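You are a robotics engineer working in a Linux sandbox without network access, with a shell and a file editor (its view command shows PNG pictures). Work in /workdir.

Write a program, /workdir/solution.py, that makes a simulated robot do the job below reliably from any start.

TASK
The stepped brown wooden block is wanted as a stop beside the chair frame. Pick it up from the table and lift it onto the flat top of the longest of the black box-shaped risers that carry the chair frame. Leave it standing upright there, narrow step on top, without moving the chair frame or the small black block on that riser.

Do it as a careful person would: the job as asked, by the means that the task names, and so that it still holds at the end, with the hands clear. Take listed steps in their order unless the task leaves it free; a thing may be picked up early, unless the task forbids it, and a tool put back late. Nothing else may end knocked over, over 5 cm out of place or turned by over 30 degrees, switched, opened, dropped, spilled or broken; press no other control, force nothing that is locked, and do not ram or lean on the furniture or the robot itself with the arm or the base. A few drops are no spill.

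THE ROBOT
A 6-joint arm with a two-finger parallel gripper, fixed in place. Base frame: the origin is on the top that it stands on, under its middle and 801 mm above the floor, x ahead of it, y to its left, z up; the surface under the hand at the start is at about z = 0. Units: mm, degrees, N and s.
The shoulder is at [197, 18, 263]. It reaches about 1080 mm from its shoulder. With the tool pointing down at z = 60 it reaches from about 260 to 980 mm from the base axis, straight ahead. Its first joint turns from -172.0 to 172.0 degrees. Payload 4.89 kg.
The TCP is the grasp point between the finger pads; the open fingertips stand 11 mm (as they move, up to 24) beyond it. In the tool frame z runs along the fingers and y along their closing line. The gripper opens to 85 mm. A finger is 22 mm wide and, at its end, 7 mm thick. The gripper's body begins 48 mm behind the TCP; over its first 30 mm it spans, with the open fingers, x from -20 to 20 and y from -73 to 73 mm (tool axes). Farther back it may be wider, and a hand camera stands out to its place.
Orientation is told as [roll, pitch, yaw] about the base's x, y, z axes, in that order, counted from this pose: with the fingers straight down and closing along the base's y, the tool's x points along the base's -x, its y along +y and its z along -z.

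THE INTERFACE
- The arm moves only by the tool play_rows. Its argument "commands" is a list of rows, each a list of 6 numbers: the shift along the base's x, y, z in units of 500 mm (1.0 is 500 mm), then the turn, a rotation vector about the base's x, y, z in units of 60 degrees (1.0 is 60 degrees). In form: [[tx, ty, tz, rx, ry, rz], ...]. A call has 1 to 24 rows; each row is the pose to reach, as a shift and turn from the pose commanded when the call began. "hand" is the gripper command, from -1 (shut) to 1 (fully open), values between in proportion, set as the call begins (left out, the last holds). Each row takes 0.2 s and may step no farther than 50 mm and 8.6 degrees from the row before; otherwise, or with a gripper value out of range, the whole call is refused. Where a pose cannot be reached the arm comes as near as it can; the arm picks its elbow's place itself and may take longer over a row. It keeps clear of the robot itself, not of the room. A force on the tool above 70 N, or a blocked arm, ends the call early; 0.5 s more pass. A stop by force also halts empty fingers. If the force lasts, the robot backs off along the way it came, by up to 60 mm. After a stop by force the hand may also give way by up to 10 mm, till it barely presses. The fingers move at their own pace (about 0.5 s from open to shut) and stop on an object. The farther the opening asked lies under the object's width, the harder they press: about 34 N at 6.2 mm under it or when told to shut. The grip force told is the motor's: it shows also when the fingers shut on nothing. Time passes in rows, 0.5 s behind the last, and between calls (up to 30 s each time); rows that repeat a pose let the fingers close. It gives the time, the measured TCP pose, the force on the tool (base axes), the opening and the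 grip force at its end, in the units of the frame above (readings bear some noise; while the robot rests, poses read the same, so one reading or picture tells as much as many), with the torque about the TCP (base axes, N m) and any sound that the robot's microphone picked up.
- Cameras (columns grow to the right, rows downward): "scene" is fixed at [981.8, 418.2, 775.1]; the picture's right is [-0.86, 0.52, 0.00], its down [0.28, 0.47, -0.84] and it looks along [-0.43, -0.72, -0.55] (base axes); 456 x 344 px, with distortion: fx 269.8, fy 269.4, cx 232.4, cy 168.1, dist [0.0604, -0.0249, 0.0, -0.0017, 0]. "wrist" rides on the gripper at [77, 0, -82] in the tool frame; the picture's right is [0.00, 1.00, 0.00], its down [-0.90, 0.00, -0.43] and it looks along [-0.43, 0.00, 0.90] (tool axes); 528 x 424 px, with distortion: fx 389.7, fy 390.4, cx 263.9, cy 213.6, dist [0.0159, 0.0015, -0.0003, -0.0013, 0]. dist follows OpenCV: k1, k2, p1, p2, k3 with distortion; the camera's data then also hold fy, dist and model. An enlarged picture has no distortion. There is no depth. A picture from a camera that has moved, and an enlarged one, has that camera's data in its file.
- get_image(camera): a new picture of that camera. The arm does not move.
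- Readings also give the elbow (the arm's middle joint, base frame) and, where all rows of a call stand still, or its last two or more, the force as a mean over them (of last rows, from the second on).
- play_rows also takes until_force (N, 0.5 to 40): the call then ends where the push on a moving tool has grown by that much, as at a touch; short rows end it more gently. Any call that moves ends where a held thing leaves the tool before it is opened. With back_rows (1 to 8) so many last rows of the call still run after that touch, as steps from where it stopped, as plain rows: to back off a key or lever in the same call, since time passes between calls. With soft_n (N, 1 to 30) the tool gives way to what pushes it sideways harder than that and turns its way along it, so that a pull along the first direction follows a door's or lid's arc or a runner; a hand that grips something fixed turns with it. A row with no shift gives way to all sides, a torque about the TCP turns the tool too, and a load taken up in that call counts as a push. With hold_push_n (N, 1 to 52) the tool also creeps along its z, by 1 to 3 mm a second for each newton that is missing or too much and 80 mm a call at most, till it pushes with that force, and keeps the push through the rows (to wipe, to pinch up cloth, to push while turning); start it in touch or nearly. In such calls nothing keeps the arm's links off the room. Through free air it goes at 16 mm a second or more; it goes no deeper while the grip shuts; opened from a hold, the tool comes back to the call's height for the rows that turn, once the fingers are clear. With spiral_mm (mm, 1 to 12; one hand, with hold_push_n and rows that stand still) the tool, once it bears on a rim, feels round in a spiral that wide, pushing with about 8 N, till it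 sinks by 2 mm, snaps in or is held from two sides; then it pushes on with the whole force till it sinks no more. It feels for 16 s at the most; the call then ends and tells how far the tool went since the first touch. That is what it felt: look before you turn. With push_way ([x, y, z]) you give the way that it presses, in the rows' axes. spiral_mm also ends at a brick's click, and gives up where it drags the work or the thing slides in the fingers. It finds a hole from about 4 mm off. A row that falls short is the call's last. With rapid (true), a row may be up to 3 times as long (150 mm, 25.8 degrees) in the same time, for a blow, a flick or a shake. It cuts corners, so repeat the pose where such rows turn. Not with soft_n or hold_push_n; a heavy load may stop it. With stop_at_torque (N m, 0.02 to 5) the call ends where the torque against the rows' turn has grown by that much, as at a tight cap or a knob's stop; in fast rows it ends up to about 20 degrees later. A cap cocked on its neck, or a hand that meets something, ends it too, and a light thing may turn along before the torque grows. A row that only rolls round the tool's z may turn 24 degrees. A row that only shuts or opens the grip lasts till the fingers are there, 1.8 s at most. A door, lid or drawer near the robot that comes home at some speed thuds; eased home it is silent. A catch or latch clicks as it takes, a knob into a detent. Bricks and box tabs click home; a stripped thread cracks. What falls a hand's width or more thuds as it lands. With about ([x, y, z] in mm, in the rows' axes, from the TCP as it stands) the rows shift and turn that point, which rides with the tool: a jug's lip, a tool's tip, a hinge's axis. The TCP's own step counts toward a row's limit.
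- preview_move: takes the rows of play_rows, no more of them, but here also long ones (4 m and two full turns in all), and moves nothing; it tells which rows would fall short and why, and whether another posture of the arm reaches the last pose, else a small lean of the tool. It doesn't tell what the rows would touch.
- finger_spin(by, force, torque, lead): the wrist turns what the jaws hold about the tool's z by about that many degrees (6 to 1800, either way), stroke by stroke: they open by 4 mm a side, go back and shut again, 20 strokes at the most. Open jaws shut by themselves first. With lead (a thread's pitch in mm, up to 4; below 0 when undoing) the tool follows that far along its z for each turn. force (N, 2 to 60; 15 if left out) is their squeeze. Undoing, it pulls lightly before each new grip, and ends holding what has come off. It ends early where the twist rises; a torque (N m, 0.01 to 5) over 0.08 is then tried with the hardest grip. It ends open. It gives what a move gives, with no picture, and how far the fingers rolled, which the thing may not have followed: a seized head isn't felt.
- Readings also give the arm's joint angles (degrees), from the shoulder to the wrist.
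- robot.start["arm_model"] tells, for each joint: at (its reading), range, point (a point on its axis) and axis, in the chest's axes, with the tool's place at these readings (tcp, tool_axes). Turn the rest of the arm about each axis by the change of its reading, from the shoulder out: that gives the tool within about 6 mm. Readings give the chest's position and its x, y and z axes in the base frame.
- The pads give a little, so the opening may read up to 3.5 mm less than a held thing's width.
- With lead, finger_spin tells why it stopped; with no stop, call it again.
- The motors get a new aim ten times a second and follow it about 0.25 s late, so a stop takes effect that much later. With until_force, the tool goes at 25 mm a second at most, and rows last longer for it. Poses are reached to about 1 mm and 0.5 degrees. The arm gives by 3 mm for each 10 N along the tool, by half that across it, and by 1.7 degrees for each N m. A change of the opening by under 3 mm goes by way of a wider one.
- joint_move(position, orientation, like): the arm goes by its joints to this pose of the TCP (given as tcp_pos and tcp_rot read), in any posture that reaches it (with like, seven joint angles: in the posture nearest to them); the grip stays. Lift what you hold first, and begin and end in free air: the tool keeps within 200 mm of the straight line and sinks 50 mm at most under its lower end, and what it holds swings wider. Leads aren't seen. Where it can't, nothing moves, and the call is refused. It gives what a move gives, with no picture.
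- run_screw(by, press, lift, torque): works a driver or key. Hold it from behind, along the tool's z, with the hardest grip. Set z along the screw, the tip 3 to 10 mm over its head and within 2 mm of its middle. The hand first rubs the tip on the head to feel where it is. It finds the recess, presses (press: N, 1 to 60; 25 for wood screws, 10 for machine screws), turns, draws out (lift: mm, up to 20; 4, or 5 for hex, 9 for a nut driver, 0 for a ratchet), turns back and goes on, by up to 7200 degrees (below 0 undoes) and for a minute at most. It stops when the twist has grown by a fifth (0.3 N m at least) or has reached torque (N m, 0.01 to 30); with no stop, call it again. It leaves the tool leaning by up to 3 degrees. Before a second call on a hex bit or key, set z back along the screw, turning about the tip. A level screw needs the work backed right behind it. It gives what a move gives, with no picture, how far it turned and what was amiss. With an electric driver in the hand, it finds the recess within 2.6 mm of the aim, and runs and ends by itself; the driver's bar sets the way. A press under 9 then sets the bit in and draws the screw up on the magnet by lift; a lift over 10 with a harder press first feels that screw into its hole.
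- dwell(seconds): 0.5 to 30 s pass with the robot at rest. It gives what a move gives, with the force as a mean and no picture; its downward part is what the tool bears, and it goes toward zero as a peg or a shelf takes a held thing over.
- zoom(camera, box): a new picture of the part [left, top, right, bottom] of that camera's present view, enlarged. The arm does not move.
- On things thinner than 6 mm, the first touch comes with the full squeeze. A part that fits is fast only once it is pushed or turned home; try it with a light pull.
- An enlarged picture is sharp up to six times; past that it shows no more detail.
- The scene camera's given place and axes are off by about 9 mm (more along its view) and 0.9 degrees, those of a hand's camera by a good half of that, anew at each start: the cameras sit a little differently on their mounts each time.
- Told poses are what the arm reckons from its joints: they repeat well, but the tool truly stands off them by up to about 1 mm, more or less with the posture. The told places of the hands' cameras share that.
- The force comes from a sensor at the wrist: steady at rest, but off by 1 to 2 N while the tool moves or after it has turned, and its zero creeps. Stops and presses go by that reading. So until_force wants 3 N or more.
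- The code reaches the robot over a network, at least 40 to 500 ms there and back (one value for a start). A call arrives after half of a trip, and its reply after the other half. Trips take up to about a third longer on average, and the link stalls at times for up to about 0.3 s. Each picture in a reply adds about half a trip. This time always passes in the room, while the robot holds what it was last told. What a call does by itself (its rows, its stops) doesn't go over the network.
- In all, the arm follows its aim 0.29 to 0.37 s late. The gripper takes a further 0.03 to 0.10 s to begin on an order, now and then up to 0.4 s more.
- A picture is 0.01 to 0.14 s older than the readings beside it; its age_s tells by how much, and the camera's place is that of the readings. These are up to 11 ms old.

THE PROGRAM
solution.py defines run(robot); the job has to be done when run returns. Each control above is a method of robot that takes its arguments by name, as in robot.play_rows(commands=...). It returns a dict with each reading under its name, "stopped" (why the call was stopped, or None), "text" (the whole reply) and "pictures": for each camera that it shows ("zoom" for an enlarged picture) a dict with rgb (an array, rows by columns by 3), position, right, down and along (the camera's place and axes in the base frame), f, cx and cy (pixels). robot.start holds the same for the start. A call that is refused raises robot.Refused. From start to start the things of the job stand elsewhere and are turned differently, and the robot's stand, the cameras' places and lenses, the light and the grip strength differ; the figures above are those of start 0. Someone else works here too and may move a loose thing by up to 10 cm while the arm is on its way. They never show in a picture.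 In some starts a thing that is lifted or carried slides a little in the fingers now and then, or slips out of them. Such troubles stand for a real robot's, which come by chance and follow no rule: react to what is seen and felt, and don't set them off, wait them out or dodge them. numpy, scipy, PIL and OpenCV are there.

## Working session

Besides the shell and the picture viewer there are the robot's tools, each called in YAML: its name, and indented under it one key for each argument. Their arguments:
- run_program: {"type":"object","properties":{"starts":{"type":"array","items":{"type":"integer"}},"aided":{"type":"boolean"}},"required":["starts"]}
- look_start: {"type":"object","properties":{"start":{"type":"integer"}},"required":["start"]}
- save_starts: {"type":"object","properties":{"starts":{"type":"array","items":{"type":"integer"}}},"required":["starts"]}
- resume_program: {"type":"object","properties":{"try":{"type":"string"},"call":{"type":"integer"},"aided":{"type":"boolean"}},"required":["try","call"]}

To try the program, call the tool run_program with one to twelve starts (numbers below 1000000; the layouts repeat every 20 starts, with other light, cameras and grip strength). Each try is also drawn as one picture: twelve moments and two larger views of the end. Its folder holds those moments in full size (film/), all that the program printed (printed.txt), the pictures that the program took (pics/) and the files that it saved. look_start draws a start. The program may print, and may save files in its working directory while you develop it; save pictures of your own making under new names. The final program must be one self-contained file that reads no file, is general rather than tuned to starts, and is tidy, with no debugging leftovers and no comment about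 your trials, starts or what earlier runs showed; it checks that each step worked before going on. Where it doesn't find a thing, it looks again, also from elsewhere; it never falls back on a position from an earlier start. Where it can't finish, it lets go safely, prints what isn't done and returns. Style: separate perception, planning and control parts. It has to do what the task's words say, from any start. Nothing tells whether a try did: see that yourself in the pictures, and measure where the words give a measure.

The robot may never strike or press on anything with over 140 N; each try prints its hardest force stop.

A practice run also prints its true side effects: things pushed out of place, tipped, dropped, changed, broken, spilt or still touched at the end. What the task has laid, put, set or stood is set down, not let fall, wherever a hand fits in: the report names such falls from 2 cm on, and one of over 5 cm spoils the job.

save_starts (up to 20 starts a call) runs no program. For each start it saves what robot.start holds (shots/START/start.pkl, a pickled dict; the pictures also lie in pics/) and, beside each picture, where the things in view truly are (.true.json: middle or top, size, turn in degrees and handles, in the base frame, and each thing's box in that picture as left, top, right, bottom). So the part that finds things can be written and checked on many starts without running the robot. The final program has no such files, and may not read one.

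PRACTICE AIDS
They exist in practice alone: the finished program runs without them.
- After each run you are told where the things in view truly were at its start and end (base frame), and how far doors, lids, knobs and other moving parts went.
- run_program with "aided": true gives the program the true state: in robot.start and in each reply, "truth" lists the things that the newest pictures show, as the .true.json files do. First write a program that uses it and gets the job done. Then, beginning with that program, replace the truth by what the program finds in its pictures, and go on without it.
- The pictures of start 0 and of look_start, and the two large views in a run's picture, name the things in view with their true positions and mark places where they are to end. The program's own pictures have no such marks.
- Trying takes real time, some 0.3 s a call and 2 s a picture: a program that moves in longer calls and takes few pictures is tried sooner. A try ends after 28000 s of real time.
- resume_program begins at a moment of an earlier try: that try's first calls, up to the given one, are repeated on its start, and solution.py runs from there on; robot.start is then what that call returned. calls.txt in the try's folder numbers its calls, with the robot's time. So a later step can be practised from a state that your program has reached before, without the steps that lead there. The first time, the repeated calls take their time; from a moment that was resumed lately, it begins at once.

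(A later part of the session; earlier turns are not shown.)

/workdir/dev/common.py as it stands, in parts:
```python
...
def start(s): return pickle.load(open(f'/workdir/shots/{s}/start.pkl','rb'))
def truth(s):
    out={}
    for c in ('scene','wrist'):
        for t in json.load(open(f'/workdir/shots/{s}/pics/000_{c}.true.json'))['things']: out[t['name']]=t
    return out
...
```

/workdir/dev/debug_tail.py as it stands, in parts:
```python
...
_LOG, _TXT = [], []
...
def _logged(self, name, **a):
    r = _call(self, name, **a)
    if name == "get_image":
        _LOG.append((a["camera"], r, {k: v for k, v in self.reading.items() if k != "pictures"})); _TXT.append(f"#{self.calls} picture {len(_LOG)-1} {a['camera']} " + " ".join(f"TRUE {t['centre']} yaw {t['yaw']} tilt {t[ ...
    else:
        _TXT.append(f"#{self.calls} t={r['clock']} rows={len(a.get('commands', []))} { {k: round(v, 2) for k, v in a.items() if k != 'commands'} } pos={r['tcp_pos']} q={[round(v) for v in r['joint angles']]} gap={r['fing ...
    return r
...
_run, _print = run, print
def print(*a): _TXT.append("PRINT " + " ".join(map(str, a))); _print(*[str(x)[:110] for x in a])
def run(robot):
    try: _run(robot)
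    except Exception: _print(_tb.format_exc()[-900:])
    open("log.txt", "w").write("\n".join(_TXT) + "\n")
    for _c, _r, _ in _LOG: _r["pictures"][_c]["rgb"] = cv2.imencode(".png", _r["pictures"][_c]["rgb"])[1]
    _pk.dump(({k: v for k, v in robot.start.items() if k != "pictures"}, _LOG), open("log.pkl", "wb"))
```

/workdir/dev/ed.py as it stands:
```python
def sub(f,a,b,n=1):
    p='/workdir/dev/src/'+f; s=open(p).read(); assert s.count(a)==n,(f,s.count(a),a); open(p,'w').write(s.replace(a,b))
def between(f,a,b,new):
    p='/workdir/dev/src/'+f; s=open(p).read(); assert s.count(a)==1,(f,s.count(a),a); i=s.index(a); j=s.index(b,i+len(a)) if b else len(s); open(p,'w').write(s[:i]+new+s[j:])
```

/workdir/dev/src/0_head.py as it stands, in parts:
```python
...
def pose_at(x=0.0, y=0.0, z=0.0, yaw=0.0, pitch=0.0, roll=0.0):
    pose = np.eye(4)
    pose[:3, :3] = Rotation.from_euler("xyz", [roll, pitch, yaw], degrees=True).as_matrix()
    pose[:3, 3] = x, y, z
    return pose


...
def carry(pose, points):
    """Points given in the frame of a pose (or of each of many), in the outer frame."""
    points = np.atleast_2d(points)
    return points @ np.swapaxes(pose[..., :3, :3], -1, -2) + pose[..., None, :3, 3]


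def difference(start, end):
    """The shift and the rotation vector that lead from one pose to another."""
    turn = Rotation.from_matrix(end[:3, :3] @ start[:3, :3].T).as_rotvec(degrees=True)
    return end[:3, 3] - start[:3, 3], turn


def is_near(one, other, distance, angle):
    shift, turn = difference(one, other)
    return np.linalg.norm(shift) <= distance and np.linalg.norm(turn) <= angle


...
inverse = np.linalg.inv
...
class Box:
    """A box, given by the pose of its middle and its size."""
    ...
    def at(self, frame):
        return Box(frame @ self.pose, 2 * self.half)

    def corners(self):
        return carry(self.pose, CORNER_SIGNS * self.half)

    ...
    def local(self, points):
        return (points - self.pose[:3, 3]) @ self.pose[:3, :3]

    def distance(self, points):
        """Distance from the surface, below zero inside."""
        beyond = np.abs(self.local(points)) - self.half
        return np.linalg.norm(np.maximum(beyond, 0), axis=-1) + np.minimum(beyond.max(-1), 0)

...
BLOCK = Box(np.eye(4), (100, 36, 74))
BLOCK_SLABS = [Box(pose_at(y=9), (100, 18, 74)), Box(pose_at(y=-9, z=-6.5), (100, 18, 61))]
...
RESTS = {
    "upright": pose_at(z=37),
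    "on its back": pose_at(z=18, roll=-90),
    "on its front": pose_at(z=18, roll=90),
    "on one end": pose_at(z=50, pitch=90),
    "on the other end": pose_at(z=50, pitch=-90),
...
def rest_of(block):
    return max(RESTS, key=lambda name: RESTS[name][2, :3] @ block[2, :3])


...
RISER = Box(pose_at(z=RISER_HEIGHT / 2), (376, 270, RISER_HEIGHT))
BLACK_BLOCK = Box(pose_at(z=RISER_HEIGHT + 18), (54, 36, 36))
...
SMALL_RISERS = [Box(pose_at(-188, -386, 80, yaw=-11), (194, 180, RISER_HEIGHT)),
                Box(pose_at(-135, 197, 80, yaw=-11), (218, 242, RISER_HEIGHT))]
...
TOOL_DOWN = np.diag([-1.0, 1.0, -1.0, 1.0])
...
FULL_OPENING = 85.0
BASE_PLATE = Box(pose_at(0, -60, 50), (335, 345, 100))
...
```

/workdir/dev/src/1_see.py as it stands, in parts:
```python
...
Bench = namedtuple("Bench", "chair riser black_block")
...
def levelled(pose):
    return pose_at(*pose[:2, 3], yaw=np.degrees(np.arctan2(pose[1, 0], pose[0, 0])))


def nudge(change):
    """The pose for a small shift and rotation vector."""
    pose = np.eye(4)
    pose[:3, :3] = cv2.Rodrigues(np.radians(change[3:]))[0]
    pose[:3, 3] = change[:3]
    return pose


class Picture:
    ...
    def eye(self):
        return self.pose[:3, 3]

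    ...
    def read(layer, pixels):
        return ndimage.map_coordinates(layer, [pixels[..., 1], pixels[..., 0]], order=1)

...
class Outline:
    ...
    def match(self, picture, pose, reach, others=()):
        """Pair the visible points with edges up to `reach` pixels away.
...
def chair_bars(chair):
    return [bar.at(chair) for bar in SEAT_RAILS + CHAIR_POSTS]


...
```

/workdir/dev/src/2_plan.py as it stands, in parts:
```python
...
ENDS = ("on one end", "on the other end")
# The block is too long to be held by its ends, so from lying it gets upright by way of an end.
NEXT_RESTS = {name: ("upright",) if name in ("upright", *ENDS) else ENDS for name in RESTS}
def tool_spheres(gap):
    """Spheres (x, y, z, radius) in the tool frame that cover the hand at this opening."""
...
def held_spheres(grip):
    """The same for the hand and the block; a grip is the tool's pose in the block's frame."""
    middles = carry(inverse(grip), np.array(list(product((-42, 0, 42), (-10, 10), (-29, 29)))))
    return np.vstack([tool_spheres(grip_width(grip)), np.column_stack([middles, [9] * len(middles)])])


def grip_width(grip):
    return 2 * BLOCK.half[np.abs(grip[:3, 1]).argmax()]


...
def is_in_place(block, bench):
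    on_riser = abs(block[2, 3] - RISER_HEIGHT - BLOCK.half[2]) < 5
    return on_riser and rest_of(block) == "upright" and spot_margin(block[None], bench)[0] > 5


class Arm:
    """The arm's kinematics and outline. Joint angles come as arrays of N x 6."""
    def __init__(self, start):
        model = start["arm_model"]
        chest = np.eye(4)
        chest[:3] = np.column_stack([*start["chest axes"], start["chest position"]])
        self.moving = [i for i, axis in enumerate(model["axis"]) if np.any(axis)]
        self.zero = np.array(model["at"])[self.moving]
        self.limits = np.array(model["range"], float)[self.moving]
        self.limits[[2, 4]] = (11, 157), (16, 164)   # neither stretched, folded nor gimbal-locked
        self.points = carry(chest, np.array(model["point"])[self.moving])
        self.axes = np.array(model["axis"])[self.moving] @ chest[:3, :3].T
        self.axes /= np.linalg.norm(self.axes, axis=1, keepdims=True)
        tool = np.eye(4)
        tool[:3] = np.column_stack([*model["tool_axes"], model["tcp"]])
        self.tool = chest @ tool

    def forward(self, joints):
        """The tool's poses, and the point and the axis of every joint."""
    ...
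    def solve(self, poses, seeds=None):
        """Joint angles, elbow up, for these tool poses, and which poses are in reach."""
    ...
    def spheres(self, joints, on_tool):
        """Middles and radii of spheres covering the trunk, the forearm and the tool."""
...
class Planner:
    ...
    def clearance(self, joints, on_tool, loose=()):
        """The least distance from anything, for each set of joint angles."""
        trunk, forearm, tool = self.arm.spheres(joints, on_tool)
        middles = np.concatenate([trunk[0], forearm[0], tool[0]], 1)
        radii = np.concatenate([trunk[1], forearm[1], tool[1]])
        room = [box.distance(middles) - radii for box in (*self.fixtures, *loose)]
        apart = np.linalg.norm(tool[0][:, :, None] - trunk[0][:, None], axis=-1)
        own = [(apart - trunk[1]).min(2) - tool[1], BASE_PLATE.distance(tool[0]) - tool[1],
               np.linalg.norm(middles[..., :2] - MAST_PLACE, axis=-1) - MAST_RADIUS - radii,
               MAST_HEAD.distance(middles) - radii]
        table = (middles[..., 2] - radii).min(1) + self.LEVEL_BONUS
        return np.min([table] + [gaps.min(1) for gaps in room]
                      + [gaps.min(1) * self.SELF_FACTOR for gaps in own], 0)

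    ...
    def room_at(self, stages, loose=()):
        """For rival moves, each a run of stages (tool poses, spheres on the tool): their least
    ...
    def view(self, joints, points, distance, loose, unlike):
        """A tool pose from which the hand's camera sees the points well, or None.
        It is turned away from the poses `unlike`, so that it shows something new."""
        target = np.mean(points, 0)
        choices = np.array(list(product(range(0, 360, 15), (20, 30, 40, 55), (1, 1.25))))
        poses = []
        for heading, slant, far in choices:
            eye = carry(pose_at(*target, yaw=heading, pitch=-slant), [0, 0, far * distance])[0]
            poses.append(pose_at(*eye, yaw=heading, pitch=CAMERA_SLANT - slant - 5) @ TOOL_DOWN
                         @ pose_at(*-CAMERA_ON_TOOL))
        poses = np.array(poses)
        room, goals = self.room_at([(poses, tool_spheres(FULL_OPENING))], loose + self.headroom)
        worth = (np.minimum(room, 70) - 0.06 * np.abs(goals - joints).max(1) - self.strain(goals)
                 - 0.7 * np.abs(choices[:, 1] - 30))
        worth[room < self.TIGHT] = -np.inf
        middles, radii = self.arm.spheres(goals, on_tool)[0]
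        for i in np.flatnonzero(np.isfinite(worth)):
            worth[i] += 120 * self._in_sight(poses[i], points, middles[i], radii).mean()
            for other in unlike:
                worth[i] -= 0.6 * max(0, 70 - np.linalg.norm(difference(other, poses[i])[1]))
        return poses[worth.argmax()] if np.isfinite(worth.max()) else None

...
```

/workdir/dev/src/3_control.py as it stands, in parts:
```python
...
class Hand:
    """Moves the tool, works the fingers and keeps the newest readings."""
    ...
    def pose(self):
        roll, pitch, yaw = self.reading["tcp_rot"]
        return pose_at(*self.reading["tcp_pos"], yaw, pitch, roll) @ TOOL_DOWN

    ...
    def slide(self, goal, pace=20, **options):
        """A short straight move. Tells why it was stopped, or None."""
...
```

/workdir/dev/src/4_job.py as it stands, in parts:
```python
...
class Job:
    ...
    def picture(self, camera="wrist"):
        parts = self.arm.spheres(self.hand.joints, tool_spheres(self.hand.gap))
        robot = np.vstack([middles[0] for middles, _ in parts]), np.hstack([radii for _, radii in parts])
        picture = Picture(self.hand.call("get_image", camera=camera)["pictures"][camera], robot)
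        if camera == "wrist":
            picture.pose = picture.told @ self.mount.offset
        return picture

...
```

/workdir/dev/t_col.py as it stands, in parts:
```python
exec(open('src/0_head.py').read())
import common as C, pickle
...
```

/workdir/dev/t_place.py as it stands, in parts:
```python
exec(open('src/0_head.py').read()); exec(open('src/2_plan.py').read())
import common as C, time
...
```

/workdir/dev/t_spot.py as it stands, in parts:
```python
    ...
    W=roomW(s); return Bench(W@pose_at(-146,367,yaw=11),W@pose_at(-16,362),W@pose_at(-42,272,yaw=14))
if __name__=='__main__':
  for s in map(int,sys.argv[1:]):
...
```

run_program:
  starts: [2,3,4,5,6,7,8,9]
  aided: true

```text
start 2: the program ran to its end; ended at 0 s after 1 calls; force stops 0; side effects: none; picture: runs/013_start2/film.png
truly, at the start (base frame, mm): stepped wooden block middle [406.0, -178.0, 37.0], turned 149.0 degrees; long riser top top [-40.0, 300.0, 159.0], turned 0.0 degrees; chair frame middle [-146.0, 367.0, 366.0], turned 11.0 degrees; long stop block middle [-42.0, 272.0, 178.0], turned 14.0 degrees; long spacer block middle [500.0, -150.0, 25.0], turned 0.0 degrees
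truly, at the end (base frame, mm): stepped wooden block middle [406.0, -178.0, 37.0], turned 149.0 degrees; long riser top top [-40.0, 300.0, 159.0], turned 0.0 degrees; chair frame middle [-146.0, 367.0, 366.0], turned 11.0 degrees; long stop block middle [-42.0, 272.0, 178.0], turned 14.0 degrees; long spacer block middle [500.0, -150.0, 25.0], turned 0.0 degrees
Traceback (most recent call last):
  File "solution.py", line 1413, in run
    try: _run(robot)
         ~~~~^^^^^^^
  File "solution.py", line 1374, in run
    job.do()
    ~~~~~~^^
  File "solution.py", line 1100, in do
    self.survey()
    ~~~~~~~~~~~^^
  File "solution.py", line 1157, in survey
    self.bench = self.measure_bench(chair, views)
                 ~~~~~~~~~~~~~~~~~~^^^^^^^^^^^^^^
  File "solution.py", line 1169, in measure_bench
    picture = self.look_at(carry(riser, RISER_FRONT), 380, views)
  File "solution.py", line 1134, in look_at
    view = self.planner.view(self.hand.joints, points, distance, self.obstacles(), views)
  File "solution.py", line 909, in view
    middles, radii = self.arm.spheres(goals, on_tool)[0]
                                             ^^^^^^^
NameError: name 'on_tool' is not defined

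start 3: the program ran to its end; ended at 0 s after 1 calls; force stops 0; side effects: none; picture: runs/013_start3/film.png
truly, at the start (base frame, mm): stepped wooden block middle [605.0, 109.0, 37.0], turned 49.0 degrees; chair frame middle [409.0, -646.0, 366.0], turned 146.0 degrees; long stop block middle [403.0, -505.0, 178.0], turned 149.0 degrees
truly, at the end (base frame, mm): stepped wooden block middle [605.0, 109.0, 37.0], turned 49.0 degrees; chair frame middle [409.0, -646.0, 366.0], turned 146.0 degrees; long stop block middle [403.0, -505.0, 178.0], turned 149.0 degrees
Traceback (most recent call last):
  File "solution.py", line 1413, in run
    try: _run(robot)
         ~~~~^^^^^^^
  File "solution.py", line 1374, in run
    job.do()
    ~~~~~~^^
  File "solution.py", line 1100, in do
    self.survey()
    ~~~~~~~~~~~^^
  File "solution.py", line 1157, in survey
    self.bench = self.measure_bench(chair, views)
                 ~~~~~~~~~~~~~~~~~~^^^^^^^^^^^^^^
  File "solution.py", line 1169, in measure_bench
    picture = self.look_at(carry(riser, RISER_FRONT), 380, views)
  File "solution.py", line 1134, in look_at
    view = self.planner.view(self.hand.joints, points, distance, self.obstacles(), views)
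  File "solution.py", line 909, in view
    middles, radii = self.arm.spheres(goals, on_tool)[0]
                                             ^^^^^^^
NameError: name 'on_tool' is not defined

start 4: the program ran to its end; ended at 0 s after 1 calls; force stops 0; side effects: none; picture: runs/013_start4/film.png
truly, at the start (base frame, mm): stepped wooden block middle [498.0, 42.0, 37.0], turned 25.0 degrees; long riser top top [382.0, -523.0, 159.0], turned 135.0 degrees; chair frame middle [409.0, -646.0, 366.0], turned 146.0 degrees; long stop block middle [403.0, -505.0, 178.0], turned 149.0 degrees; long riser block middle [321.0, -550.0, 80.0], turned 135.0 degrees
truly, at the end (base frame, mm): stepped wooden block middle [498.0, 42.0, 37.0], turned 25.0 degrees; long riser top top [382.0, -523.0, 159.0], turned 135.0 degrees; chair frame middle [409.0, -646.0, 366.0], turned 146.0 degrees; long stop block middle [403.0, -505.0, 178.0], turned 149.0 degrees; long riser block middle [321.0, -550.0, 80.0], turned 135.0 degrees
Traceback (most recent call last):
  File "solution.py", line 1413, in run
    try: _run(robot)
         ~~~~^^^^^^^
  File "solution.py", line 1374, in run
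    job.do()
    ~~~~~~^^
  File "solution.py", line 1100, in do
    self.survey()
    ~~~~~~~~~~~^^
  File "solution.py", line 1157, in survey
    self.bench = self.measure_bench(chair, views)
                 ~~~~~~~~~~~~~~~~~~^^^^^^^^^^^^^^
  File "solution.py", line 1169, in measure_bench
    picture = self.look_at(carry(riser, RISER_FRONT), 380, views)
  File "solution.py", line 1134, in look_at
    view = self.planner.view(self.hand.joints, points, distance, self.obstacles(), views)
  File "solution.py", line 909, in view
    middles, radii = self.arm.spheres(goals, on_tool)[0]
                                             ^^^^^^^
NameError: name 'on_tool' is not defined

start 5: the program ran to its end; ended at 1 s after 1 calls; force stops 0; side effects: none; picture: runs/013_start5/film.png
truly, at the start (base frame, mm): stepped wooden block middle [306.0, -228.0, 37.0], turned 56.0 degrees; long riser top top [-40.0, 300.0, 159.0], turned 0.0 degrees; chair frame middle [-146.0, 367.0, 366.0], turned 11.0 degrees; long stop block middle [-42.0, 272.0, 178.0], turned 14.0 degrees
truly, at the end (base frame, mm): stepped wooden block middle [306.0, -228.0, 37.0], turned 56.0 degrees; long riser top top [-40.0, 300.0, 159.0], turned 0.0 degrees; chair frame middle [-146.0, 367.0, 366.0], turned 11.0 degrees; long stop block middle [-42.0, 272.0, 178.0], turned 14.0 degrees
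Traceback (most recent call last):
  File "solution.py", line 1413, in run
    try: _run(robot)
         ~~~~^^^^^^^
  File "solution.py", line 1374, in run
    job.do()
    ~~~~~~^^
  File "solution.py", line 1100, in do
    self.survey()
    ~~~~~~~~~~~^^
  File "solution.py", line 1157, in survey
    self.bench = self.measure_bench(chair, views)
                 ~~~~~~~~~~~~~~~~~~^^^^^^^^^^^^^^
  File "solution.py", line 1169, in measure_bench
    picture = self.look_at(carry(riser, RISER_FRONT), 380, views)
  File "solution.py", line 1134, in look_at
    view = self.planner.view(self.hand.joints, points, distance, self.obstacles(), views)
  File "solution.py", line 909, in view
    middles, radii = self.arm.spheres(goals, on_tool)[0]
                                             ^^^^^^^
NameError: name 'on_tool' is not defined

start 6: the program ran to its end; ended at 1 s after 1 calls; force stops 0; side effects: none; picture: runs/013_start6/film.png
truly, at the start (base frame, mm): stepped wooden block middle [301.0, -230.0, 37.0], turned -152.0 degrees; long riser top top [-40.0, 300.0, 159.0], turned 0.0 degrees; chair frame middle [-146.0, 367.0, 366.0], turned 11.0 degrees; long stop block middle [-42.0, 272.0, 178.0], turned 14.0 degrees
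truly, at the end (base frame, mm): stepped wooden block middle [301.0, -230.0, 37.0], turned -152.0 degrees; long riser top top [-40.0, 300.0, 159.0], turned 0.0 degrees; chair frame middle [-146.0, 367.0, 366.0], turned 11.0 degrees; long stop block middle [-42.0, 272.0, 178.0], turned 14.0 degrees
Traceback (most recent call last):
  File "solution.py", line 1413, in run
    try: _run(robot)
         ~~~~^^^^^^^
  File "solution.py", line 1374, in run
    job.do()
    ~~~~~~^^
  File "solution.py", line 1100, in do
    self.survey()
    ~~~~~~~~~~~^^
  File "solution.py", line 1157, in survey
    self.bench = self.measure_bench(chair, views)
                 ~~~~~~~~~~~~~~~~~~^^^^^^^^^^^^^^
  File "solution.py", line 1169, in measure_bench
    picture = self.look_at(carry(riser, RISER_FRONT), 380, views)
  File "solution.py", line 1134, in look_at
    view = self.planner.view(self.hand.joints, points, distance, self.obstacles(), views)
  File "solution.py", line 909, in view
    middles, radii = self.arm.spheres(goals, on_tool)[0]
                                             ^^^^^^^
NameError: name 'on_tool' is not defined

start 7: the program ran to its end; ended at 0 s after 1 calls; force stops 0; side effects: none; picture: runs/013_start7/film.png
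truly, at the start (base frame, mm): stepped wooden block middle [557.0, -30.0, 37.0], turned 63.0 degrees; long riser top top [382.0, -523.0, 159.0], turned 135.0 degrees; chair frame middle [409.0, -646.0, 366.0], turned 146.0 degrees; long stop block middle [403.0, -505.0, 178.0], turned 149.0 degrees; long spacer block middle [318.0, 177.0, 25.0], turned 135.0 degrees
truly, at the end (base frame, mm): stepped wooden block middle [557.0, -30.0, 37.0], turned 63.0 degrees; long riser top top [382.0, -523.0, 159.0], turned 135.0 degrees; chair frame middle [409.0, -646.0, 366.0], turned 146.0 degrees; long stop block middle [403.0, -505.0, 178.0], turned 149.0 degrees; long spacer block middle [318.0, 177.0, 25.0], turned 135.0 degrees
Traceback (most recent call last):
  File "solution.py", line 1413, in run
    try: _run(robot)
         ~~~~^^^^^^^
  File "solution.py", line 1374, in run
    job.do()
    ~~~~~~^^
  File "solution.py", line 1100, in do
    self.survey()
    ~~~~~~~~~~~^^
  File "solution.py", line 1157, in survey
    self.bench = self.measure_bench(chair, views)
                 ~~~~~~~~~~~~~~~~~~^^^^^^^^^^^^^^
  File "solution.py", line 1169, in measure_bench
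    picture = self.look_at(carry(riser, RISER_FRONT), 380, views)
  File "solution.py", line 1134, in look_at
    view = self.planner.view(self.hand.joints, points, distance, self.obstacles(), views)
  File "solution.py", line 909, in view
    middles, radii = self.arm.spheres(goals, on_tool)[0]
                                             ^^^^^^^
NameError: name 'on_tool' is not defined

start 8: the program ran to its end; ended at 0 s after 1 calls; force stops 0; side effects: none; picture: runs/013_start8/film.png
truly, at the start (base frame, mm): stepped wooden block middle [354.0, -209.0, 37.0], turned 59.0 degrees; long riser top top [-40.0, 300.0, 159.0], turned 0.0 degrees; chair frame middle [-146.0, 367.0, 366.0], turned 11.0 degrees; long stop block middle [-42.0, 272.0, 178.0], turned 14.0 degrees; long spacer block middle [500.0, -150.0, 25.0], turned 0.0 degrees
truly, at the end (base frame, mm): stepped wooden block middle [354.0, -209.0, 37.0], turned 59.0 degrees; long riser top top [-40.0, 300.0, 159.0], turned 0.0 degrees; chair frame middle [-146.0, 367.0, 366.0], turned 11.0 degrees; long stop block middle [-42.0, 272.0, 178.0], turned 14.0 degrees; long spacer block middle [500.0, -150.0, 25.0], turned 0.0 degrees
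Traceback (most recent call last):
  File "solution.py", line 1413, in run
    try: _run(robot)
         ~~~~^^^^^^^
  File "solution.py", line 1374, in run
    job.do()
    ~~~~~~^^
  File "solution.py", line 1100, in do
    self.survey()
    ~~~~~~~~~~~^^
  File "solution.py", line 1157, in survey
    self.bench = self.measure_bench(chair, views)
                 ~~~~~~~~~~~~~~~~~~^^^^^^^^^^^^^^
  File "solution.py", line 1169, in measure_bench
    picture = self.look_at(carry(riser, RISER_FRONT), 380, views)
  File "solution.py", line 1134, in look_at
    view = self.planner.view(self.hand.joints, points, distance, self.obstacles(), views)
  File "solution.py", line 909, in view
    middles, radii = self.arm.spheres(goals, on_tool)[0]
                                             ^^^^^^^
NameError: name 'on_tool' is not defined

start 9: the program ran to its end; ended at 1 s after 1 calls; force stops 0; side effects: none; picture: runs/013_start9/film.png
truly, at the start (base frame, mm): stepped wooden block middle [403.0, 96.0, 37.0], turned 96.0 degrees; long riser top top [346.0, -488.0, 159.0], turned 135.0 degrees; chair frame middle [374.0, -611.0, 366.0], turned 146.0 degrees; long stop block middle [368.0, -470.0, 178.0], turned 149.0 degrees; long riser block middle [286.0, -515.0, 80.0], turned 135.0 degrees; short stop block middle [815.0, -441.0, 179.0], turned 115.0 degrees
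truly, at the end (base frame, mm): stepped wooden block middle [403.0, 96.0, 37.0], turned 96.0 degrees; long riser top top [346.0, -488.0, 159.0], turned 135.0 degrees; chair frame middle [374.0, -611.0, 366.0], turned 146.0 degrees; long stop block middle [368.0, -470.0, 178.0], turned 149.0 degrees; long riser block middle [286.0, -515.0, 80.0], turned 135.0 degrees; short stop block middle [815.0, -441.0, 179.0], turned 115.0 degrees
Traceback (most recent call last):
  File "solution.py", line 1413, in run
    try: _run(robot)
         ~~~~^^^^^^^
  File "solution.py", line 1374, in run
    job.do()
    ~~~~~~^^
  File "solution.py", line 1100, in do
    self.survey()
    ~~~~~~~~~~~^^
  File "solution.py", line 1157, in survey
    self.bench = self.measure_bench(chair, views)
                 ~~~~~~~~~~~~~~~~~~^^^^^^^^^^^^^^
  File "solution.py", line 1169, in measure_bench
    picture = self.look_at(carry(riser, RISER_FRONT), 380, views)
  File "solution.py", line 1134, in look_at
    view = self.planner.view(self.hand.joints, points, distance, self.obstacles(), views)
  File "solution.py", line 909, in view
    middles, radii = self.arm.spheres(goals, on_tool)[0]
                                             ^^^^^^^
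NameError: name 'on_tool' is not defined
```

```bash
nproc
```

```text
2
```

```bash
cd /workdir/dev; python3 - <<'E'
from ed import *
sub('2_plan.py','''        poses = np.array(poses)
        room, goals = self.room_at([(poses, tool_spheres(FULL_OPENING))], loose + self.headroom)''','''        poses, hand = np.array(poses), tool_spheres(FULL_OPENING)
        room, goals = self.room_at([(poses, hand)], loose + self.headroom)''')
sub('2_plan.py','self.arm.spheres(goals, on_tool)[0]','self.arm.spheres(goals, hand)[0]')
E
cat > names.py <<'E'
import symtable,builtins,re,sys
src=open('/workdir/solution.py').read(); top=symtable.symtable(src,'s','exec')
g={s.get_name() for s in top.get_symbols() if s.is_assigned() or s.is_imported() or s.is_namespace()}|set(dir(builtins))
def walk(t):
    for s in t.get_symbols():
        if s.is_global() and s.is_referenced() and s.get_name() not in g: print('UNDEFINED',t.get_name(),s.get_name())
        if t.get_type()=='function' and s.is_local() and not s.is_referenced() and not s.get_name().startswith(('_','.')) and s.get_name()!='self' and not any(s.get_name() in [x.get_name() for x in c.get_symbols()] for c in t.get_children()): print('unused',t.get_name(),s.get_name())
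    for c in t.get_children(): walk(c)
walk(top)
for n in set(re.findall(r'^\s*(?:def|class) (\w+)',src,re.M)+re.findall(r'^\s*([A-Z_]{3,}) =',src,re.M)):
    if len(re.findall(r'\b'+n+r'\b',src))<2 and n not in('run',): print('never used',n)
E
cat > build.sh <<'E'
#!/bin/bash
cd /workdir/dev; cat src/0_head.py src/1_see.py src/2_plan.py src/3_control.py src/4_job.py "$@" > ../solution.py; python3 -B -c "import sys; sys.path.insert(0,'/workdir'); import solution"; python3 names.py
E
./build.sh debug_tail.py
cat > sim.py <<'E'
"""Offline stand-in: kinematic arm, ray-cast boxes. usage: sim.py start [event ...]"""
import sys,os,time,pickle,traceback
os.environ['OMP_NUM_THREADS']=os.environ['OPENBLAS_NUM_THREADS']='1'
import builtins
for _f in ('src/0_head','src/1_see','src/2_plan','src/3_control','src/4_job','debug_tail'): exec(compile(open(f'/workdir/dev/{_f}.py').read(),_f,'exec'))
import common as C
cv2.setNumThreads(1)
class Sim:
    class Refused(Exception): pass
    def __init__(s,n,block=None,drop=None,move=None,slide=None):
        s.start=C.start(n); r=C.room(n); W=s.W=pose_at(r[0],r[1],yaw=np.degrees(r[2])); s.arm=Arm(s.start)
        s.bench=Bench(W@pose_at(-146,367,yaw=11),W@pose_at(-16,362),W@pose_at(-42,272,yaw=14))
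        t=C.truth(n%20)['stepped wooden block']; s.block=pose_at(*t['centre'],yaw=t['yaw']) if block is None else W@block
        s.drop,s.move,s.slide=drop,move,slide
        h=Hand(s,s.arm); s.pose,s.q,s.gap,s.grip,s.clock=h.pose,h.joints,85.,None,0; s.moved=False
        s.spacer=Box(W@pose_at(500,-150,25),(20,40,50)); s.board=Box(W@pose_at(259,690,21),(426,380,43))
        s.solid=[RISER.at(s.bench.riser),BLACK_BLOCK.at(s.bench.black_block),*chair_bars(s.bench.chair),*[b.at(s.bench.chair) for b in SMALL_RISERS],s.spacer,s.board,BASE_PLATE]
        s.cols=[(26,26,26),(22,22,22)]+[(190,165,120)]*4+[(25,25,25)]*8+[(170,175,150),(225,178,130),(40,40,40)]
        s.rng=np.random.default_rng(n); s.off=nudge(s.rng.normal(size=6)*[2.5,2.5,3.5,.3,.3,.3]); s.worst={}
    def note(s,k,v): s.worst[k]=min(s.worst.get(k,999),round(float(v)))
    def reading(s,stopped=None):
        e=Rotation.from_matrix((s.pose@TOOL_DOWN)[:3,:3]).as_euler('xyz',degrees=True); q=np.zeros(7); q[s.arm.moving]=s.q
        return {'stopped':stopped,'clock':round(s.clock,1),'tcp_pos':s.pose[:3,3].round(1).tolist(),'tcp_rot':e.round(1).tolist(),'joint angles':q.round(1).tolist(),'finger_gap':round(s.gap,1),'wrist_force':[0,0,0]}
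    def block_points(s,b): return np.vstack([carry(b@sl.pose,np.array(list(product(np.linspace(-1,1,5),(-1,1),(-1,0,1))))*sl.half) for sl in BLOCK_SLABS])
    def play_rows(s,commands,hand=None,until_force=None):
        rows=np.array(commands); d=np.diff(np.vstack([np.zeros(6),rows]),axis=0)
        if len(rows)>24 or np.linalg.norm(d[:,:3],axis=1).max()>.1001 or np.linalg.norm(d[:,3:],axis=1).max()*60>8.6: raise s.Refused('too long')
        s.moved=True; s.clock+=.2*len(rows)+1
        if hand is not None:
            want=(hand+1)*42.5; g=inverse(s.block)@s.pose; w=grip_width(g)
            between=BLOCK.distance(carry(g,[0,0,8]))[0]<3 and s.gap>=w-1
            if want<w and between:
                if s.grip is None:
                    k=np.abs(g[:3,1]).argmax(); ax=np.eye(3)[k]*np.sign(g[k,1]); g[:3,:3]=Rotation.align_vectors([ax],[g[:3,1]])[0].as_matrix()@g[:3,:3]; g[k,3]=0
                    s.grip=g; s.block=s.pose@inverse(g); s.carried=0
                s.gap=w+.6
            else:
                if s.grip is not None:
                    r=RESTS[rest_of(s.block)]; b=levelled(s.block@inverse(r))@r; b[:2,3]=s.block[:2,3]; b[2,3]+=160*(s.block[2,3]>150); s.note('-fall',b[2,3]-s.block[2,3]); s.note('-tip',-np.linalg.norm(difference(b,s.block)[1])); s.block=b
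                s.grip=None; s.gap=want
        p0=s.pose.copy(); prev=np.zeros(6)
        for i,row in enumerate(rows):
            for f in np.linspace(0,1,5)[1:] if until_force else (.5,1):
                r=prev+(row-prev)*f; p=p0.copy(); p[:3,:3]=Rotation.from_rotvec(r[3:]*60,degrees=True).as_matrix()@p0[:3,:3]; p[:3,3]+=r[:3]*500
                if not r.any(): continue
                q=s.arm.solve(p,s.q)[0][0]
                if not is_near(s.arm.forward(q)[0][0],p,3,1) or abs(q[5])>175 or q[2]>158: s.note('short',0); return s.reading()
                if s.grip is not None:
                    b=p@inverse(s.grip); P=s.block_points(b); room=min(P[:,2].min(),*[x.distance(P).min() for x in s.solid]); P=s.block_points(s.block); before=min(P[:,2].min(),*[x.distance(P).min() for x in s.solid])
                    if room<-.5 and room<before-.01:
                        if not until_force: s.note('RAM',room)
                        return s.reading('force')
                    s.block=b; s.carried+=np.linalg.norm(p[:3,3]-s.pose[:3,3])
                s.pose,s.q=p,q
                parts=s.arm.spheres(q,tool_spheres(s.gap))[1:]; M=np.vstack([m[0] for m,_ in parts]); R=np.hstack([r for _,r in parts])
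                s.note('room',min((x.distance(M)-R).min() for x in s.solid[1:])); s.note('riser',(s.solid[0].distance(M)-R).min())
                if s.grip is None: s.note('block',(BLOCK.at(s.block).distance(M)-R).min())
                if s.grip is not None and s.drop and s.carried>s.drop[0]:
                    s.block=s.W@s.drop[1]; s.drop=s.grip=None; s.gap=0; return s.reading('the held thing left the tool')
                if s.grip is not None and s.slide and s.carried>s.slide[0]: s.grip=s.grip@inverse(s.slide[1]); s.slide=None
            prev=row
        if s.move is not None and s.gap>80 and np.linalg.norm(s.pose[:3,3]-s.block[:3,3])<110: s.block=pose_at(*s.move[:2])@s.block@pose_at(yaw=s.move[2]); s.move=None
        return s.reading()
    def get_image(s,camera):
        p=dict(s.start['pictures'][camera]); T=np.eye(4); T[:3]=np.column_stack([p[k] for k in ('right','down','along','position')])
        if camera=='scene' and not s.moved: return {'pictures':{camera:p}}
        if camera=='wrist':
            T=s.pose@inverse(Hand(s,s.arm).pose)@T
            for k,c in zip(('right','down','along','position'),T[:3].T): p[k]=c.copy()
            T=T@s.off
        h,w=p['rgb'].shape[:2]; p['dist']=[0]*5; f=np.array([p['f'],p.get('fy',p['f'])]); c=np.array([p['cx'],p['cy']])
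        u,v=np.meshgrid(np.arange(w),np.arange(h)); D=np.float32(np.stack([(u-c[0])/f[0],(v-c[1])/f[1],u*0+1],-1)@T[:3,:3].T); e=T[:3,3]
        depth=np.where(D[...,2]<0,-e[2]/np.minimum(D[...,2],-1e-6),1e9); im=np.zeros((h,w,3),np.float32)+58; im[depth>2500]=170
        things=list(zip(s.solid,s.cols))+[(b.at(s.block),(150,113,84)) for b in BLOCK_SLABS]+[(Box(s.pose@pose_at(0,k*(s.gap/2+4),24-13*(s.gap/85)**2.3-30),(22,8,60)),(50,50,50)) for k in (-1,1)]
        for b,col in things:
            L=(b.corners()-e)@T[:3,:3]
            if (L[:,2]<1).all(): continue
            if (L[:,2]<1).any(): win=np.s_[:,:]
            else: U=c+f*L[:,:2]/L[:,2:]; a=np.clip(U.min(0),0,9999).astype(int); z=np.clip(U.max(0)+2,0,9999).astype(int); win=np.s_[a[1]:z[1],a[0]:z[0]]
            o=b.local(e); d=D[win]@b.pose[:3,:3]+1e-9; t1,t2=(-b.half-o)/d,(b.half-o)/d; lo=np.minimum(t1,t2); tin=lo.max(-1)
            hit=(tin<np.maximum(t1,t2).min(-1))&(tin>0)&(tin<depth[win]); shade=.72+.33*np.sign(o)*(np.array([.35,.2,.9])@b.pose[:3,:3])
            depth[win][hit]=tin[hit]; im[win][hit]=shade[lo.argmax(-1)[hit],None]*col
        p['rgb']=np.uint8(np.clip(cv2.GaussianBlur(im,(0,0),.7)+s.rng.normal(size=im.shape)*1.2,0,255))
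        b=s.block; return {'pictures':{camera:p},'truth':[{'name':'stepped','centre':b[:3,3].round().tolist(),'yaw':rest_of(b),'tilt':0}]}
def trial(n,tag='',**k):
    global _print
    s=Sim(n,**k); del _TXT[:]; del _LOG[:]; out=[]; _print=lambda *a: out.append(' '.join(a)); t=time.time()
    try: _run(s)
    except Exception: out.append(traceback.format_exc()[-700:])
    open(f'/tmp/sim_{n}{tag}.txt','w').write('\n'.join(_TXT)); r=inverse(s.W)@s.block
    builtins.print(n,tag,'OK' if is_in_place(s.block,s.bench) and s.grip is None else 'FAIL',r[:3,3].round().tolist(),s.worst,'%.0fs'%(time.time()-t),' | '.join(o[:700 if 'File' in o else 70].replace('the block','B').replace('The block','B') for o in out if not o.startswith('Done')),flush=True); return s
if __name__=='__main__':
    for n in sys.argv[1:]: trial(int(n))
E
(python3 sim.py 2 & python3 sim.py 3; wait)
```

```text
unused edge_strength layer
unused support to_eye
unused search blur
unused search parts
unused search picture
unused refine others
unused misses moved
unused vote_for_chair vote
unused chair_bars chair
unused learn outline
unused learn others
unused furnish doubt
unused follow pace
unused agree known
3  OK [57.0, 301.0, 197.0] {'room': 40, 'riser': 18, 'block': 6, '-fall': 0, '-tip': 0} 28s 
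2  OK [50.0, 321.0, 197.0] {'room': 25, 'riser': 35, 'block': 6, '-fall': 0, '-tip': 0} 43s 
```

```bash
cd /workdir/dev; sed -i "/print('unused'/d" names.py; sed -i 's/_tb.format_exc()\[-900:\]/_tb.format_exc()[-400:]/' debug_tail.py; ./build.sh debug_tail.py
```

```text
(no output)
```

run_program:
  starts: [2,3,4,5,6,7,8,9]
  aided: true

```text
start 2: the program ran to its end; ended at 93 s after 37 calls; force stops 0; side effects: none; picture: runs/014_start2/film.png
truly, at the start (base frame, mm): stepped wooden block middle [406.0, -178.0, 37.0], turned 149.0 degrees; long riser top top [-40.0, 300.0, 159.0], turned 0.0 degrees; chair frame middle [-146.0, 367.0, 366.0], turned 11.0 degrees; long stop block middle [-42.0, 272.0, 178.0], turned 14.0 degrees; long spacer block middle [500.0, -150.0, 25.0], turned 0.0 degrees
truly, at the end (base frame, mm): stepped wooden block middle [49.0, 313.0, 197.0], turned -178.0 degrees; long riser top top [-40.0, 300.0, 159.0], turned 0.0 degrees; chair frame middle [-146.0, 367.0, 366.0], turned 11.0 degrees; long stop block middle [-42.0, 272.0, 178.0], turned 14.0 degrees; long riser block middle [-16.0, 362.0, 80.0], turned 0.0 degrees
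Done: the block stands upright on the long riser, beside the chair frame.

start 3: the program ran to its end; ended at 83 s after 33 calls; force stops 0; side effects: none; picture: runs/014_start3/film.png
truly, at the start (base frame, mm): stepped wooden block middle [605.0, 109.0, 37.0], turned 49.0 degrees; chair frame middle [409.0, -646.0, 366.0], turned 146.0 degrees; long stop block middle [403.0, -505.0, 178.0], turned 149.0 degrees
truly, at the end (base frame, mm): stepped wooden block middle [318.0, -462.0, 197.0], turned -175.0 degrees; chair frame middle [409.0, -646.0, 366.0], turned 146.0 degrees; long stop block middle [403.0, -505.0, 178.0], turned 149.0 degrees; long riser block middle [321.0, -550.0, 80.0], turned 135.0 degrees
Done: the block stands upright on the long riser, beside the chair frame.

start 4: the program ran to its end; ended at 439 s after 203 calls; force stops 0; side effects: mdf stop tipped; picture: runs/014_start4/film.png
truly, at the start (base frame, mm): stepped wooden block middle [498.0, 42.0, 37.0], turned 25.0 degrees; long riser top top [382.0, -523.0, 159.0], turned 135.0 degrees; chair frame middle [409.0, -646.0, 366.0], turned 146.0 degrees; long stop block middle [403.0, -505.0, 178.0], turned 149.0 degrees; long riser block middle [321.0, -550.0, 80.0], turned 135.0 degrees
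truly, at the end (base frame, mm): stepped wooden block middle [351.0, -310.0, 18.0], turned 128.0 degrees; chair frame middle [409.0, -646.0, 366.0], turned 146.0 degrees; long stop block middle [403.0, -505.0, 178.0], turned 149.0 degrees; long riser block middle [321.0, -550.0, 80.0], turned 135.0 degrees; taped riser block middle [785.0, -434.0, 80.0], turned 135.0 degrees
Setback: the block slipped from its grip.
Setback: stopped in row 8: the held thing left the tool; the commanded pose is now the measured one.
The block rests on its back; setting it on the other end on the table.
Setback: the block slipped from its grip.
The block rests on its back; setting it on the other end on the table.
Setback: stopped in row 11: the held thing left the tool; the commanded pose is now the measured one.
The block rests on its back; setting it on the other end on the table.
The block rests on the other end; setting it upright on the table.
Setback: the block slipped from its grip.
The block rests on its front; setting it on one end on the table.
Setback: stopped in row 8: the held thing left the tool; the commanded pose is now the measured one.
The block rests on its front; setting it on one end on the table.
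Setback: the block slipped from its grip.
The block rests on its front; setting it on one end on the table.
Setback: stopped in row 7: the held thing left the tool; the commanded pose is now the measured one.
The block rests on its front; setting it on one end on the table.
Setback: stopped in row 7: the held thing left the tool; the commanded pose is now the measured one.
The block rests on its front; setting it on one end on the table.
Setback: stopped in row 13: the held thing left the tool; the commanded pose is now the measured one.
Not done: the block is not stood on the long riser, because the block rests on its front where the hand cannot

start 5: the program ran to its end; ended at 197 s after 65 calls; force stops 0; side effects: none; picture: runs/014_start5/film.png
truly, at the start (base frame, mm): stepped wooden block middle [306.0, -228.0, 37.0], turned 56.0 degrees; long riser top top [-40.0, 300.0, 159.0], turned 0.0 degrees; chair frame middle [-146.0, 367.0, 366.0], turned 11.0 degrees; long stop block middle [-42.0, 272.0, 178.0], turned 14.0 degrees
truly, at the end (base frame, mm): stepped wooden block middle [51.0, 315.0, 197.0], turned -3.0 degrees; long riser top top [-40.0, 300.0, 159.0], turned 0.0 degrees; chair frame middle [-146.0, 367.0, 366.0], turned 11.0 degrees; long stop block middle [-42.0, 272.0, 178.0], turned 14.0 degrees; long riser block middle [-16.0, 362.0, 80.0], turned 0.0 degrees
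Setback: the block keeps sliding in the fingers.
Done: the block stands upright on the long riser, beside the chair frame.

start 6: the program ran to its end; ended at 105 s after 37 calls; force stops 0; side effects: none; picture: runs/014_start6/film.png
truly, at the start (base frame, mm): stepped wooden block middle [301.0, -230.0, 37.0], turned -152.0 degrees; long riser top top [-40.0, 300.0, 159.0], turned 0.0 degrees; chair frame middle [-146.0, 367.0, 366.0], turned 11.0 degrees; long stop block middle [-42.0, 272.0, 178.0], turned 14.0 degrees
truly, at the end (base frame, mm): stepped wooden block middle [49.0, 306.0, 197.0], turned -178.0 degrees; chair frame middle [-146.0, 367.0, 366.0], turned 11.0 degrees; long stop block middle [-42.0, 272.0, 178.0], turned 14.0 degrees; long riser block middle [-16.0, 362.0, 80.0], turned 0.0 degrees
Done: the block stands upright on the long riser, beside the chair frame.

start 7: the program ran to its end; ended at 80 s after 34 calls; force stops 0; side effects: none; picture: runs/014_start7/film.png
truly, at the start (base frame, mm): stepped wooden block middle [557.0, -30.0, 37.0], turned 63.0 degrees; long riser top top [382.0, -523.0, 159.0], turned 135.0 degrees; chair frame middle [409.0, -646.0, 366.0], turned 146.0 degrees; long stop block middle [403.0, -505.0, 178.0], turned 149.0 degrees; long spacer block middle [318.0, 177.0, 25.0], turned 135.0 degrees
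truly, at the end (base frame, mm): stepped wooden block middle [313.0, -459.0, 197.0], turned -166.0 degrees; long riser top top [382.0, -523.0, 159.0], turned 135.0 degrees; chair frame middle [409.0, -646.0, 366.0], turned 146.0 degrees; long stop block middle [403.0, -505.0, 178.0], turned 149.0 degrees; long riser block middle [321.0, -550.0, 80.0], turned 135.0 degrees
Done: the block stands upright on the long riser, beside the chair frame.

start 8: the program ran to its end; ended at 829 s after 293 calls; force stops 0; side effects: mdf stop tipped; stepped wooden block was let fall 5 cm into its place; picture: runs/014_start8/film.png
truly, at the start (base frame, mm): stepped wooden block middle [354.0, -209.0, 37.0], turned 59.0 degrees; long riser top top [-40.0, 300.0, 159.0], turned 0.0 degrees; chair frame middle [-146.0, 367.0, 366.0], turned 11.0 degrees; long stop block middle [-42.0, 272.0, 178.0], turned 14.0 degrees; long spacer block middle [500.0, -150.0, 25.0], turned 0.0 degrees
truly, at the end (base frame, mm): stepped wooden block middle [264.0, 224.0, 18.0], turned 89.0 degrees; chair frame middle [-146.0, 367.0, 366.0], turned 11.0 degrees; long riser block middle [-16.0, 362.0, 80.0], turned 0.0 degrees; long spacer block middle [500.0, -150.0, 25.0], turned 0.0 degrees
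Setback: the block keeps sliding in the fingers.
Setback: stopped in row 12: the held thing left the tool; the commanded pose is now the measured one.
Setback: stopped in row 8: the held thing left the tool; the commanded pose is now the measured one.
The block rests on its front; setting it on the other end on the table.
Setback: the block is not seen in its grip.
Setback: stopped in row 22: the held thing left the tool; the commanded pose is now the measured one.
The block rests on its front; setting it on the other end on the table.
Setback: the block is no longer where it was seen.
The block rests on its front; setting it on the other end on the table.
Setback: the block slipped from its grip.
The block rests on its front; setting it on the other end on the table.
The block rests on the other end; setting it upright on the table.
Setback: stopped in row 8: the held thing left the tool; the commanded pose is now the measured one.
Setback: the block keeps sliding in the fingers.
Setback: stopped in row 14: the held thing left the tool; the commanded pose is now the measured one.
Setback: the block keeps sliding in the fingers.
Setback: the block keeps sliding in the fingers.
Setback: stopped in row 10: the held thing left the tool; the commanded pose is now the measured one.
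Setback: the block slipped from its grip.
Not done: the block is not stood on the long riser, because it did not work in several attempts.

start 9: the program ran to its end; ended at 201 s after 74 calls; force stops 0; side effects: none; picture: runs/014_start9/film.png
truly, at the start (base frame, mm): stepped wooden block middle [403.0, 96.0, 37.0], turned 96.0 degrees; long riser top top [346.0, -488.0, 159.0], turned 135.0 degrees; chair frame middle [374.0, -611.0, 366.0], turned 146.0 degrees; long stop block middle [368.0, -470.0, 178.0], turned 149.0 degrees; long riser block middle [286.0, -515.0, 80.0], turned 135.0 degrees; short stop block middle [815.0, -441.0, 179.0], turned 115.0 degrees
truly, at the end (base frame, mm): stepped wooden block middle [263.0, -402.0, 197.0], turned 44.0 degrees; long riser top top [346.0, -488.0, 159.0], turned 135.0 degrees; chair frame middle [374.0, -611.0, 366.0], turned 146.0 degrees; long stop block middle [368.0, -470.0, 178.0], turned 149.0 degrees; long riser block middle [286.0, -515.0, 80.0], turned 135.0 degrees
Setback: the block did not come between the fingers.
Setback: the block slipped from its grip.
Setback: stopped in row 2: the held thing left the tool; the commanded pose is now the measured one.
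Done: the block stands upright on the long riser, beside the chair frame.
```

```bash
cd /workdir; cat > dev/tr.py <<'E'
import sys,re
# compact trace of the holding phases
L=open(f'/workdir/runs/{sys.argv[1]}/log.txt').read().split('\n'); a,b=map(int,sys.argv[2:4]) if len(sys.argv)>2 else (0,999)
held=False; n=0; out=''
for l in L:
    m=re.match(r'#(\d+) t=([\d.]+) rows=(\d+) (\{.*?\}) pos=(\[.*?\]) q=\S.*gap=([\d.]+) F=(\[.*?\]) (.*)',l)
    if m:
        n=int(m.group(1)); 
        if "'hand': -1.0" in l: held=True
        if held and a<=n<=b: out+='\n#%d t%.0f r%s %s%s g%s %s'%(n,float(m.group(2)),m.group(3),m.group(4).replace("'",'').replace('{}',''),[round(x) for x in eval(m.group(5))],m.group(6),m.group(8)[11:40].strip())
        if "'hand'" in l and "-1.0" not in m.group(4) or float(m.group(6))<1: held=False
    elif a<=n<=b:
        if held and 'TRUE' in l: out+=' T'+l.split('TRUE')[1].replace('.0','')
        if l.startswith('find_held'): out+=' seen'+re.sub(r'\.\d(?=[,\]])','',l.split('<')[1].split(' x')[0])
        if l.startswith('block_has_slid') and 'True' in l: out+=' SLID'
        if l.startswith('PRINT'): out+='\n  '+l[6:60]
print(out.replace(', ',','))
E
python3 dev/tr.py 014_start4
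```

```text
#16 t43 r3 {hand: -1.0}[498,42,38] g36.8 
#17 t45 r5 [498,42,106] g18.3 
  Setback: the block slipped from its grip.
#18 t46 r3 {hand: -1.0}[498,42,106] g18.3 
#19 t48 r2 [498,43,108] g18.3 
#20 t50 r23 {until_force: 4}[498,43,90] g18.0 row 7: the force on the tool
#21 t52 r3 {hand: 0.46}[498,42,90] g62.9 
#33 t79 r3 {hand: -1.0}[499,37,38] g36.8 
#34 t81 r5 [501,37,106] g36.8  T [501,37,105] yaw 26 tilt 2 seen0.87 [502,37,105]
#36 t84 r14 [476,-16,129] g0.0 row 8: the held thing left th
  Setback: stopped in row 8: the held thing left the too
#37 t85 r3 {hand: -1.0}[476,-15,129] g0.0 
  The block rests on its back; setting it on the other e
#48 t109 r3 {hand: -1.0}[486,73,24] g73.9 
#49 t112 r5 [486,73,92] g0.0 row 5: the held thing left th
  Setback: the block slipped from its grip.
#50 t113 r3 {hand: -1.0}[486,73,92] g0.0 
  The block rests on its back; setting it on the other e
#62 t140 r3 {hand: -1.0}[486,74,24] g73.9 
#63 t142 r5 [485,74,92] g73.9  T [479,73,87] yaw 21 tilt 90 seen0.98 [479,72,86]
#65 t146 r22 [459,57,109] g0.0 row 11: the held thing left t
  Setback: stopped in row 11: the held thing left the to
#66 t147 r3 {hand: -1.0}[460,57,109] g0.0 
  The block rests on its back; setting it on the other e
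#78 t174 r3 {hand: -1.0}[472,30,24] g73.9 
#79 t176 r5 [471,31,92] g73.9  T [464,30,86] yaw 15 tilt 90 seen0.99 [464,30,86]
#81 t182 r22 [464,33,100] g73.9  T [466,28,92] yaw -52 tilt 90 seen0.96 [466,28,93]
#83 t183 r1 {until_force: 6}[465,34,90] g73.9 
#84 t186 r12 {until_force: 4}[465,34,58] g73.9 row 11: the force on the tool T [467,29,51] yaw -52 tilt 90 seen0.96 [467,28,51]
#86 t188 r3 {hand: 1.0}[465,34,58] g85.3 
  The block rests on the other end; setting it upright o
#97 t212 r3 {hand: -1.0}[481,34,62] g36.5 
#98 t213 r5 [481,35,132] g36.8  T [466,30,119] yaw 135 tilt 89 seen0.86 [466,29,120]
#100 t219 r20 [461,20,97] g36.8  T [467,30,81] yaw -121 tilt 1 seen0.81 [467,30,81]
#102 t220 r1 {until_force: 6}[461,19,87] g36.8 
#103 t223 r12 {until_force: 4}[462,20,54] g36.5 row 11: the force on the tool T [468,30,38] yaw -121 tilt 1 seen0.75 [470,29,38]
#105 t225 r3 {hand: 0.46}[462,20,54] g62.1 
#117 t256 r3 {hand: -1.0}[468,30,37] g37.1 
#118 t258 r5 [469,30,106] g37.1  T [468,30,107] yaw -121 tilt 2 seen0.77 [468,30,107]
#120 t263 r14 [364,-278,253] g0.0 
  Setback: the block slipped from its grip.
#121 t263 r3 {hand: -1.0}[365,-278,253] g0.0 row 1: the held thing left th
  The block rests on its front; setting it on one end on
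#132 t288 r3 {hand: -1.0}[352,-187,24] g73.9 
#133 t290 r5 [350,-187,91] g73.9  T [344,-189,85] yaw -153 tilt 90 seen0.78 [344,-189,85]
#135 t293 r13 [344,-223,100] g0.0 row 8: the held thing left th
  Setback: stopped in row 8: the held thing left the too
#136 t294 r3 {hand: -1.0}[343,-223,101] g0.0 
  The block rests on its front; setting it on one end on
#148 t323 r3 {hand: -1.0}[339,-206,25] g73.9 
#149 t325 r5 [337,-207,91] g39.7 
  Setback: the block slipped from its grip.
#150 t325 r3 {hand: -1.0}[337,-207,91] g0.0 row 2: the held thing left th
  The block rests on its front; setting it on one end on
#162 t354 r3 {hand: -1.0}[337,-206,25] g73.9 
#163 t356 r5 [335,-206,92] g73.9  T [330,-208,85] yaw -154 tilt 90 seen0.79 [330,-207,85]
#165 t360 r13 [379,-199,119] g73.9 
#166 t362 r13 [396,-196,116] g0.0 row 7: the held thing left th
  Setback: stopped in row 7: the held thing left the too
#167 t363 r3 {hand: -1.0}[396,-196,117] g0.0 
  The block rests on its front; setting it on one end on
#179 t391 r3 {hand: -1.0}[382,-304,24] g73.9 
#180 t392 r5 [381,-304,92] g73.9  T [377,-299,86] yaw 139 tilt 90 seen0.79 [377,-298,86]
#182 t395 r22 [468,-242,118] g0.0 row 7: the held thing left th
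  Setback: stopped in row 7: the held thing left the too
#183 t396 r3 {hand: -1.0}[468,-243,118] g0.0 
  The block rests on its front; setting it on one end on
#194 t422 r3 {hand: -1.0}[390,-302,24] g73.9 
#195 t423 r5 [389,-301,91] g73.9  T [384,-296,85] yaw 139 tilt 90 seen0.79 [384,-295,85]
#197 t427 r21 [388,-228,160] g0.0 row 13: the held thing left t
  Setback: stopped in row 13: the held thing left the to
#198 t428 r3 {hand: -1.0}[388,-228,160] g0.0 
  Not done: the block is not stood on the long riser,be
```

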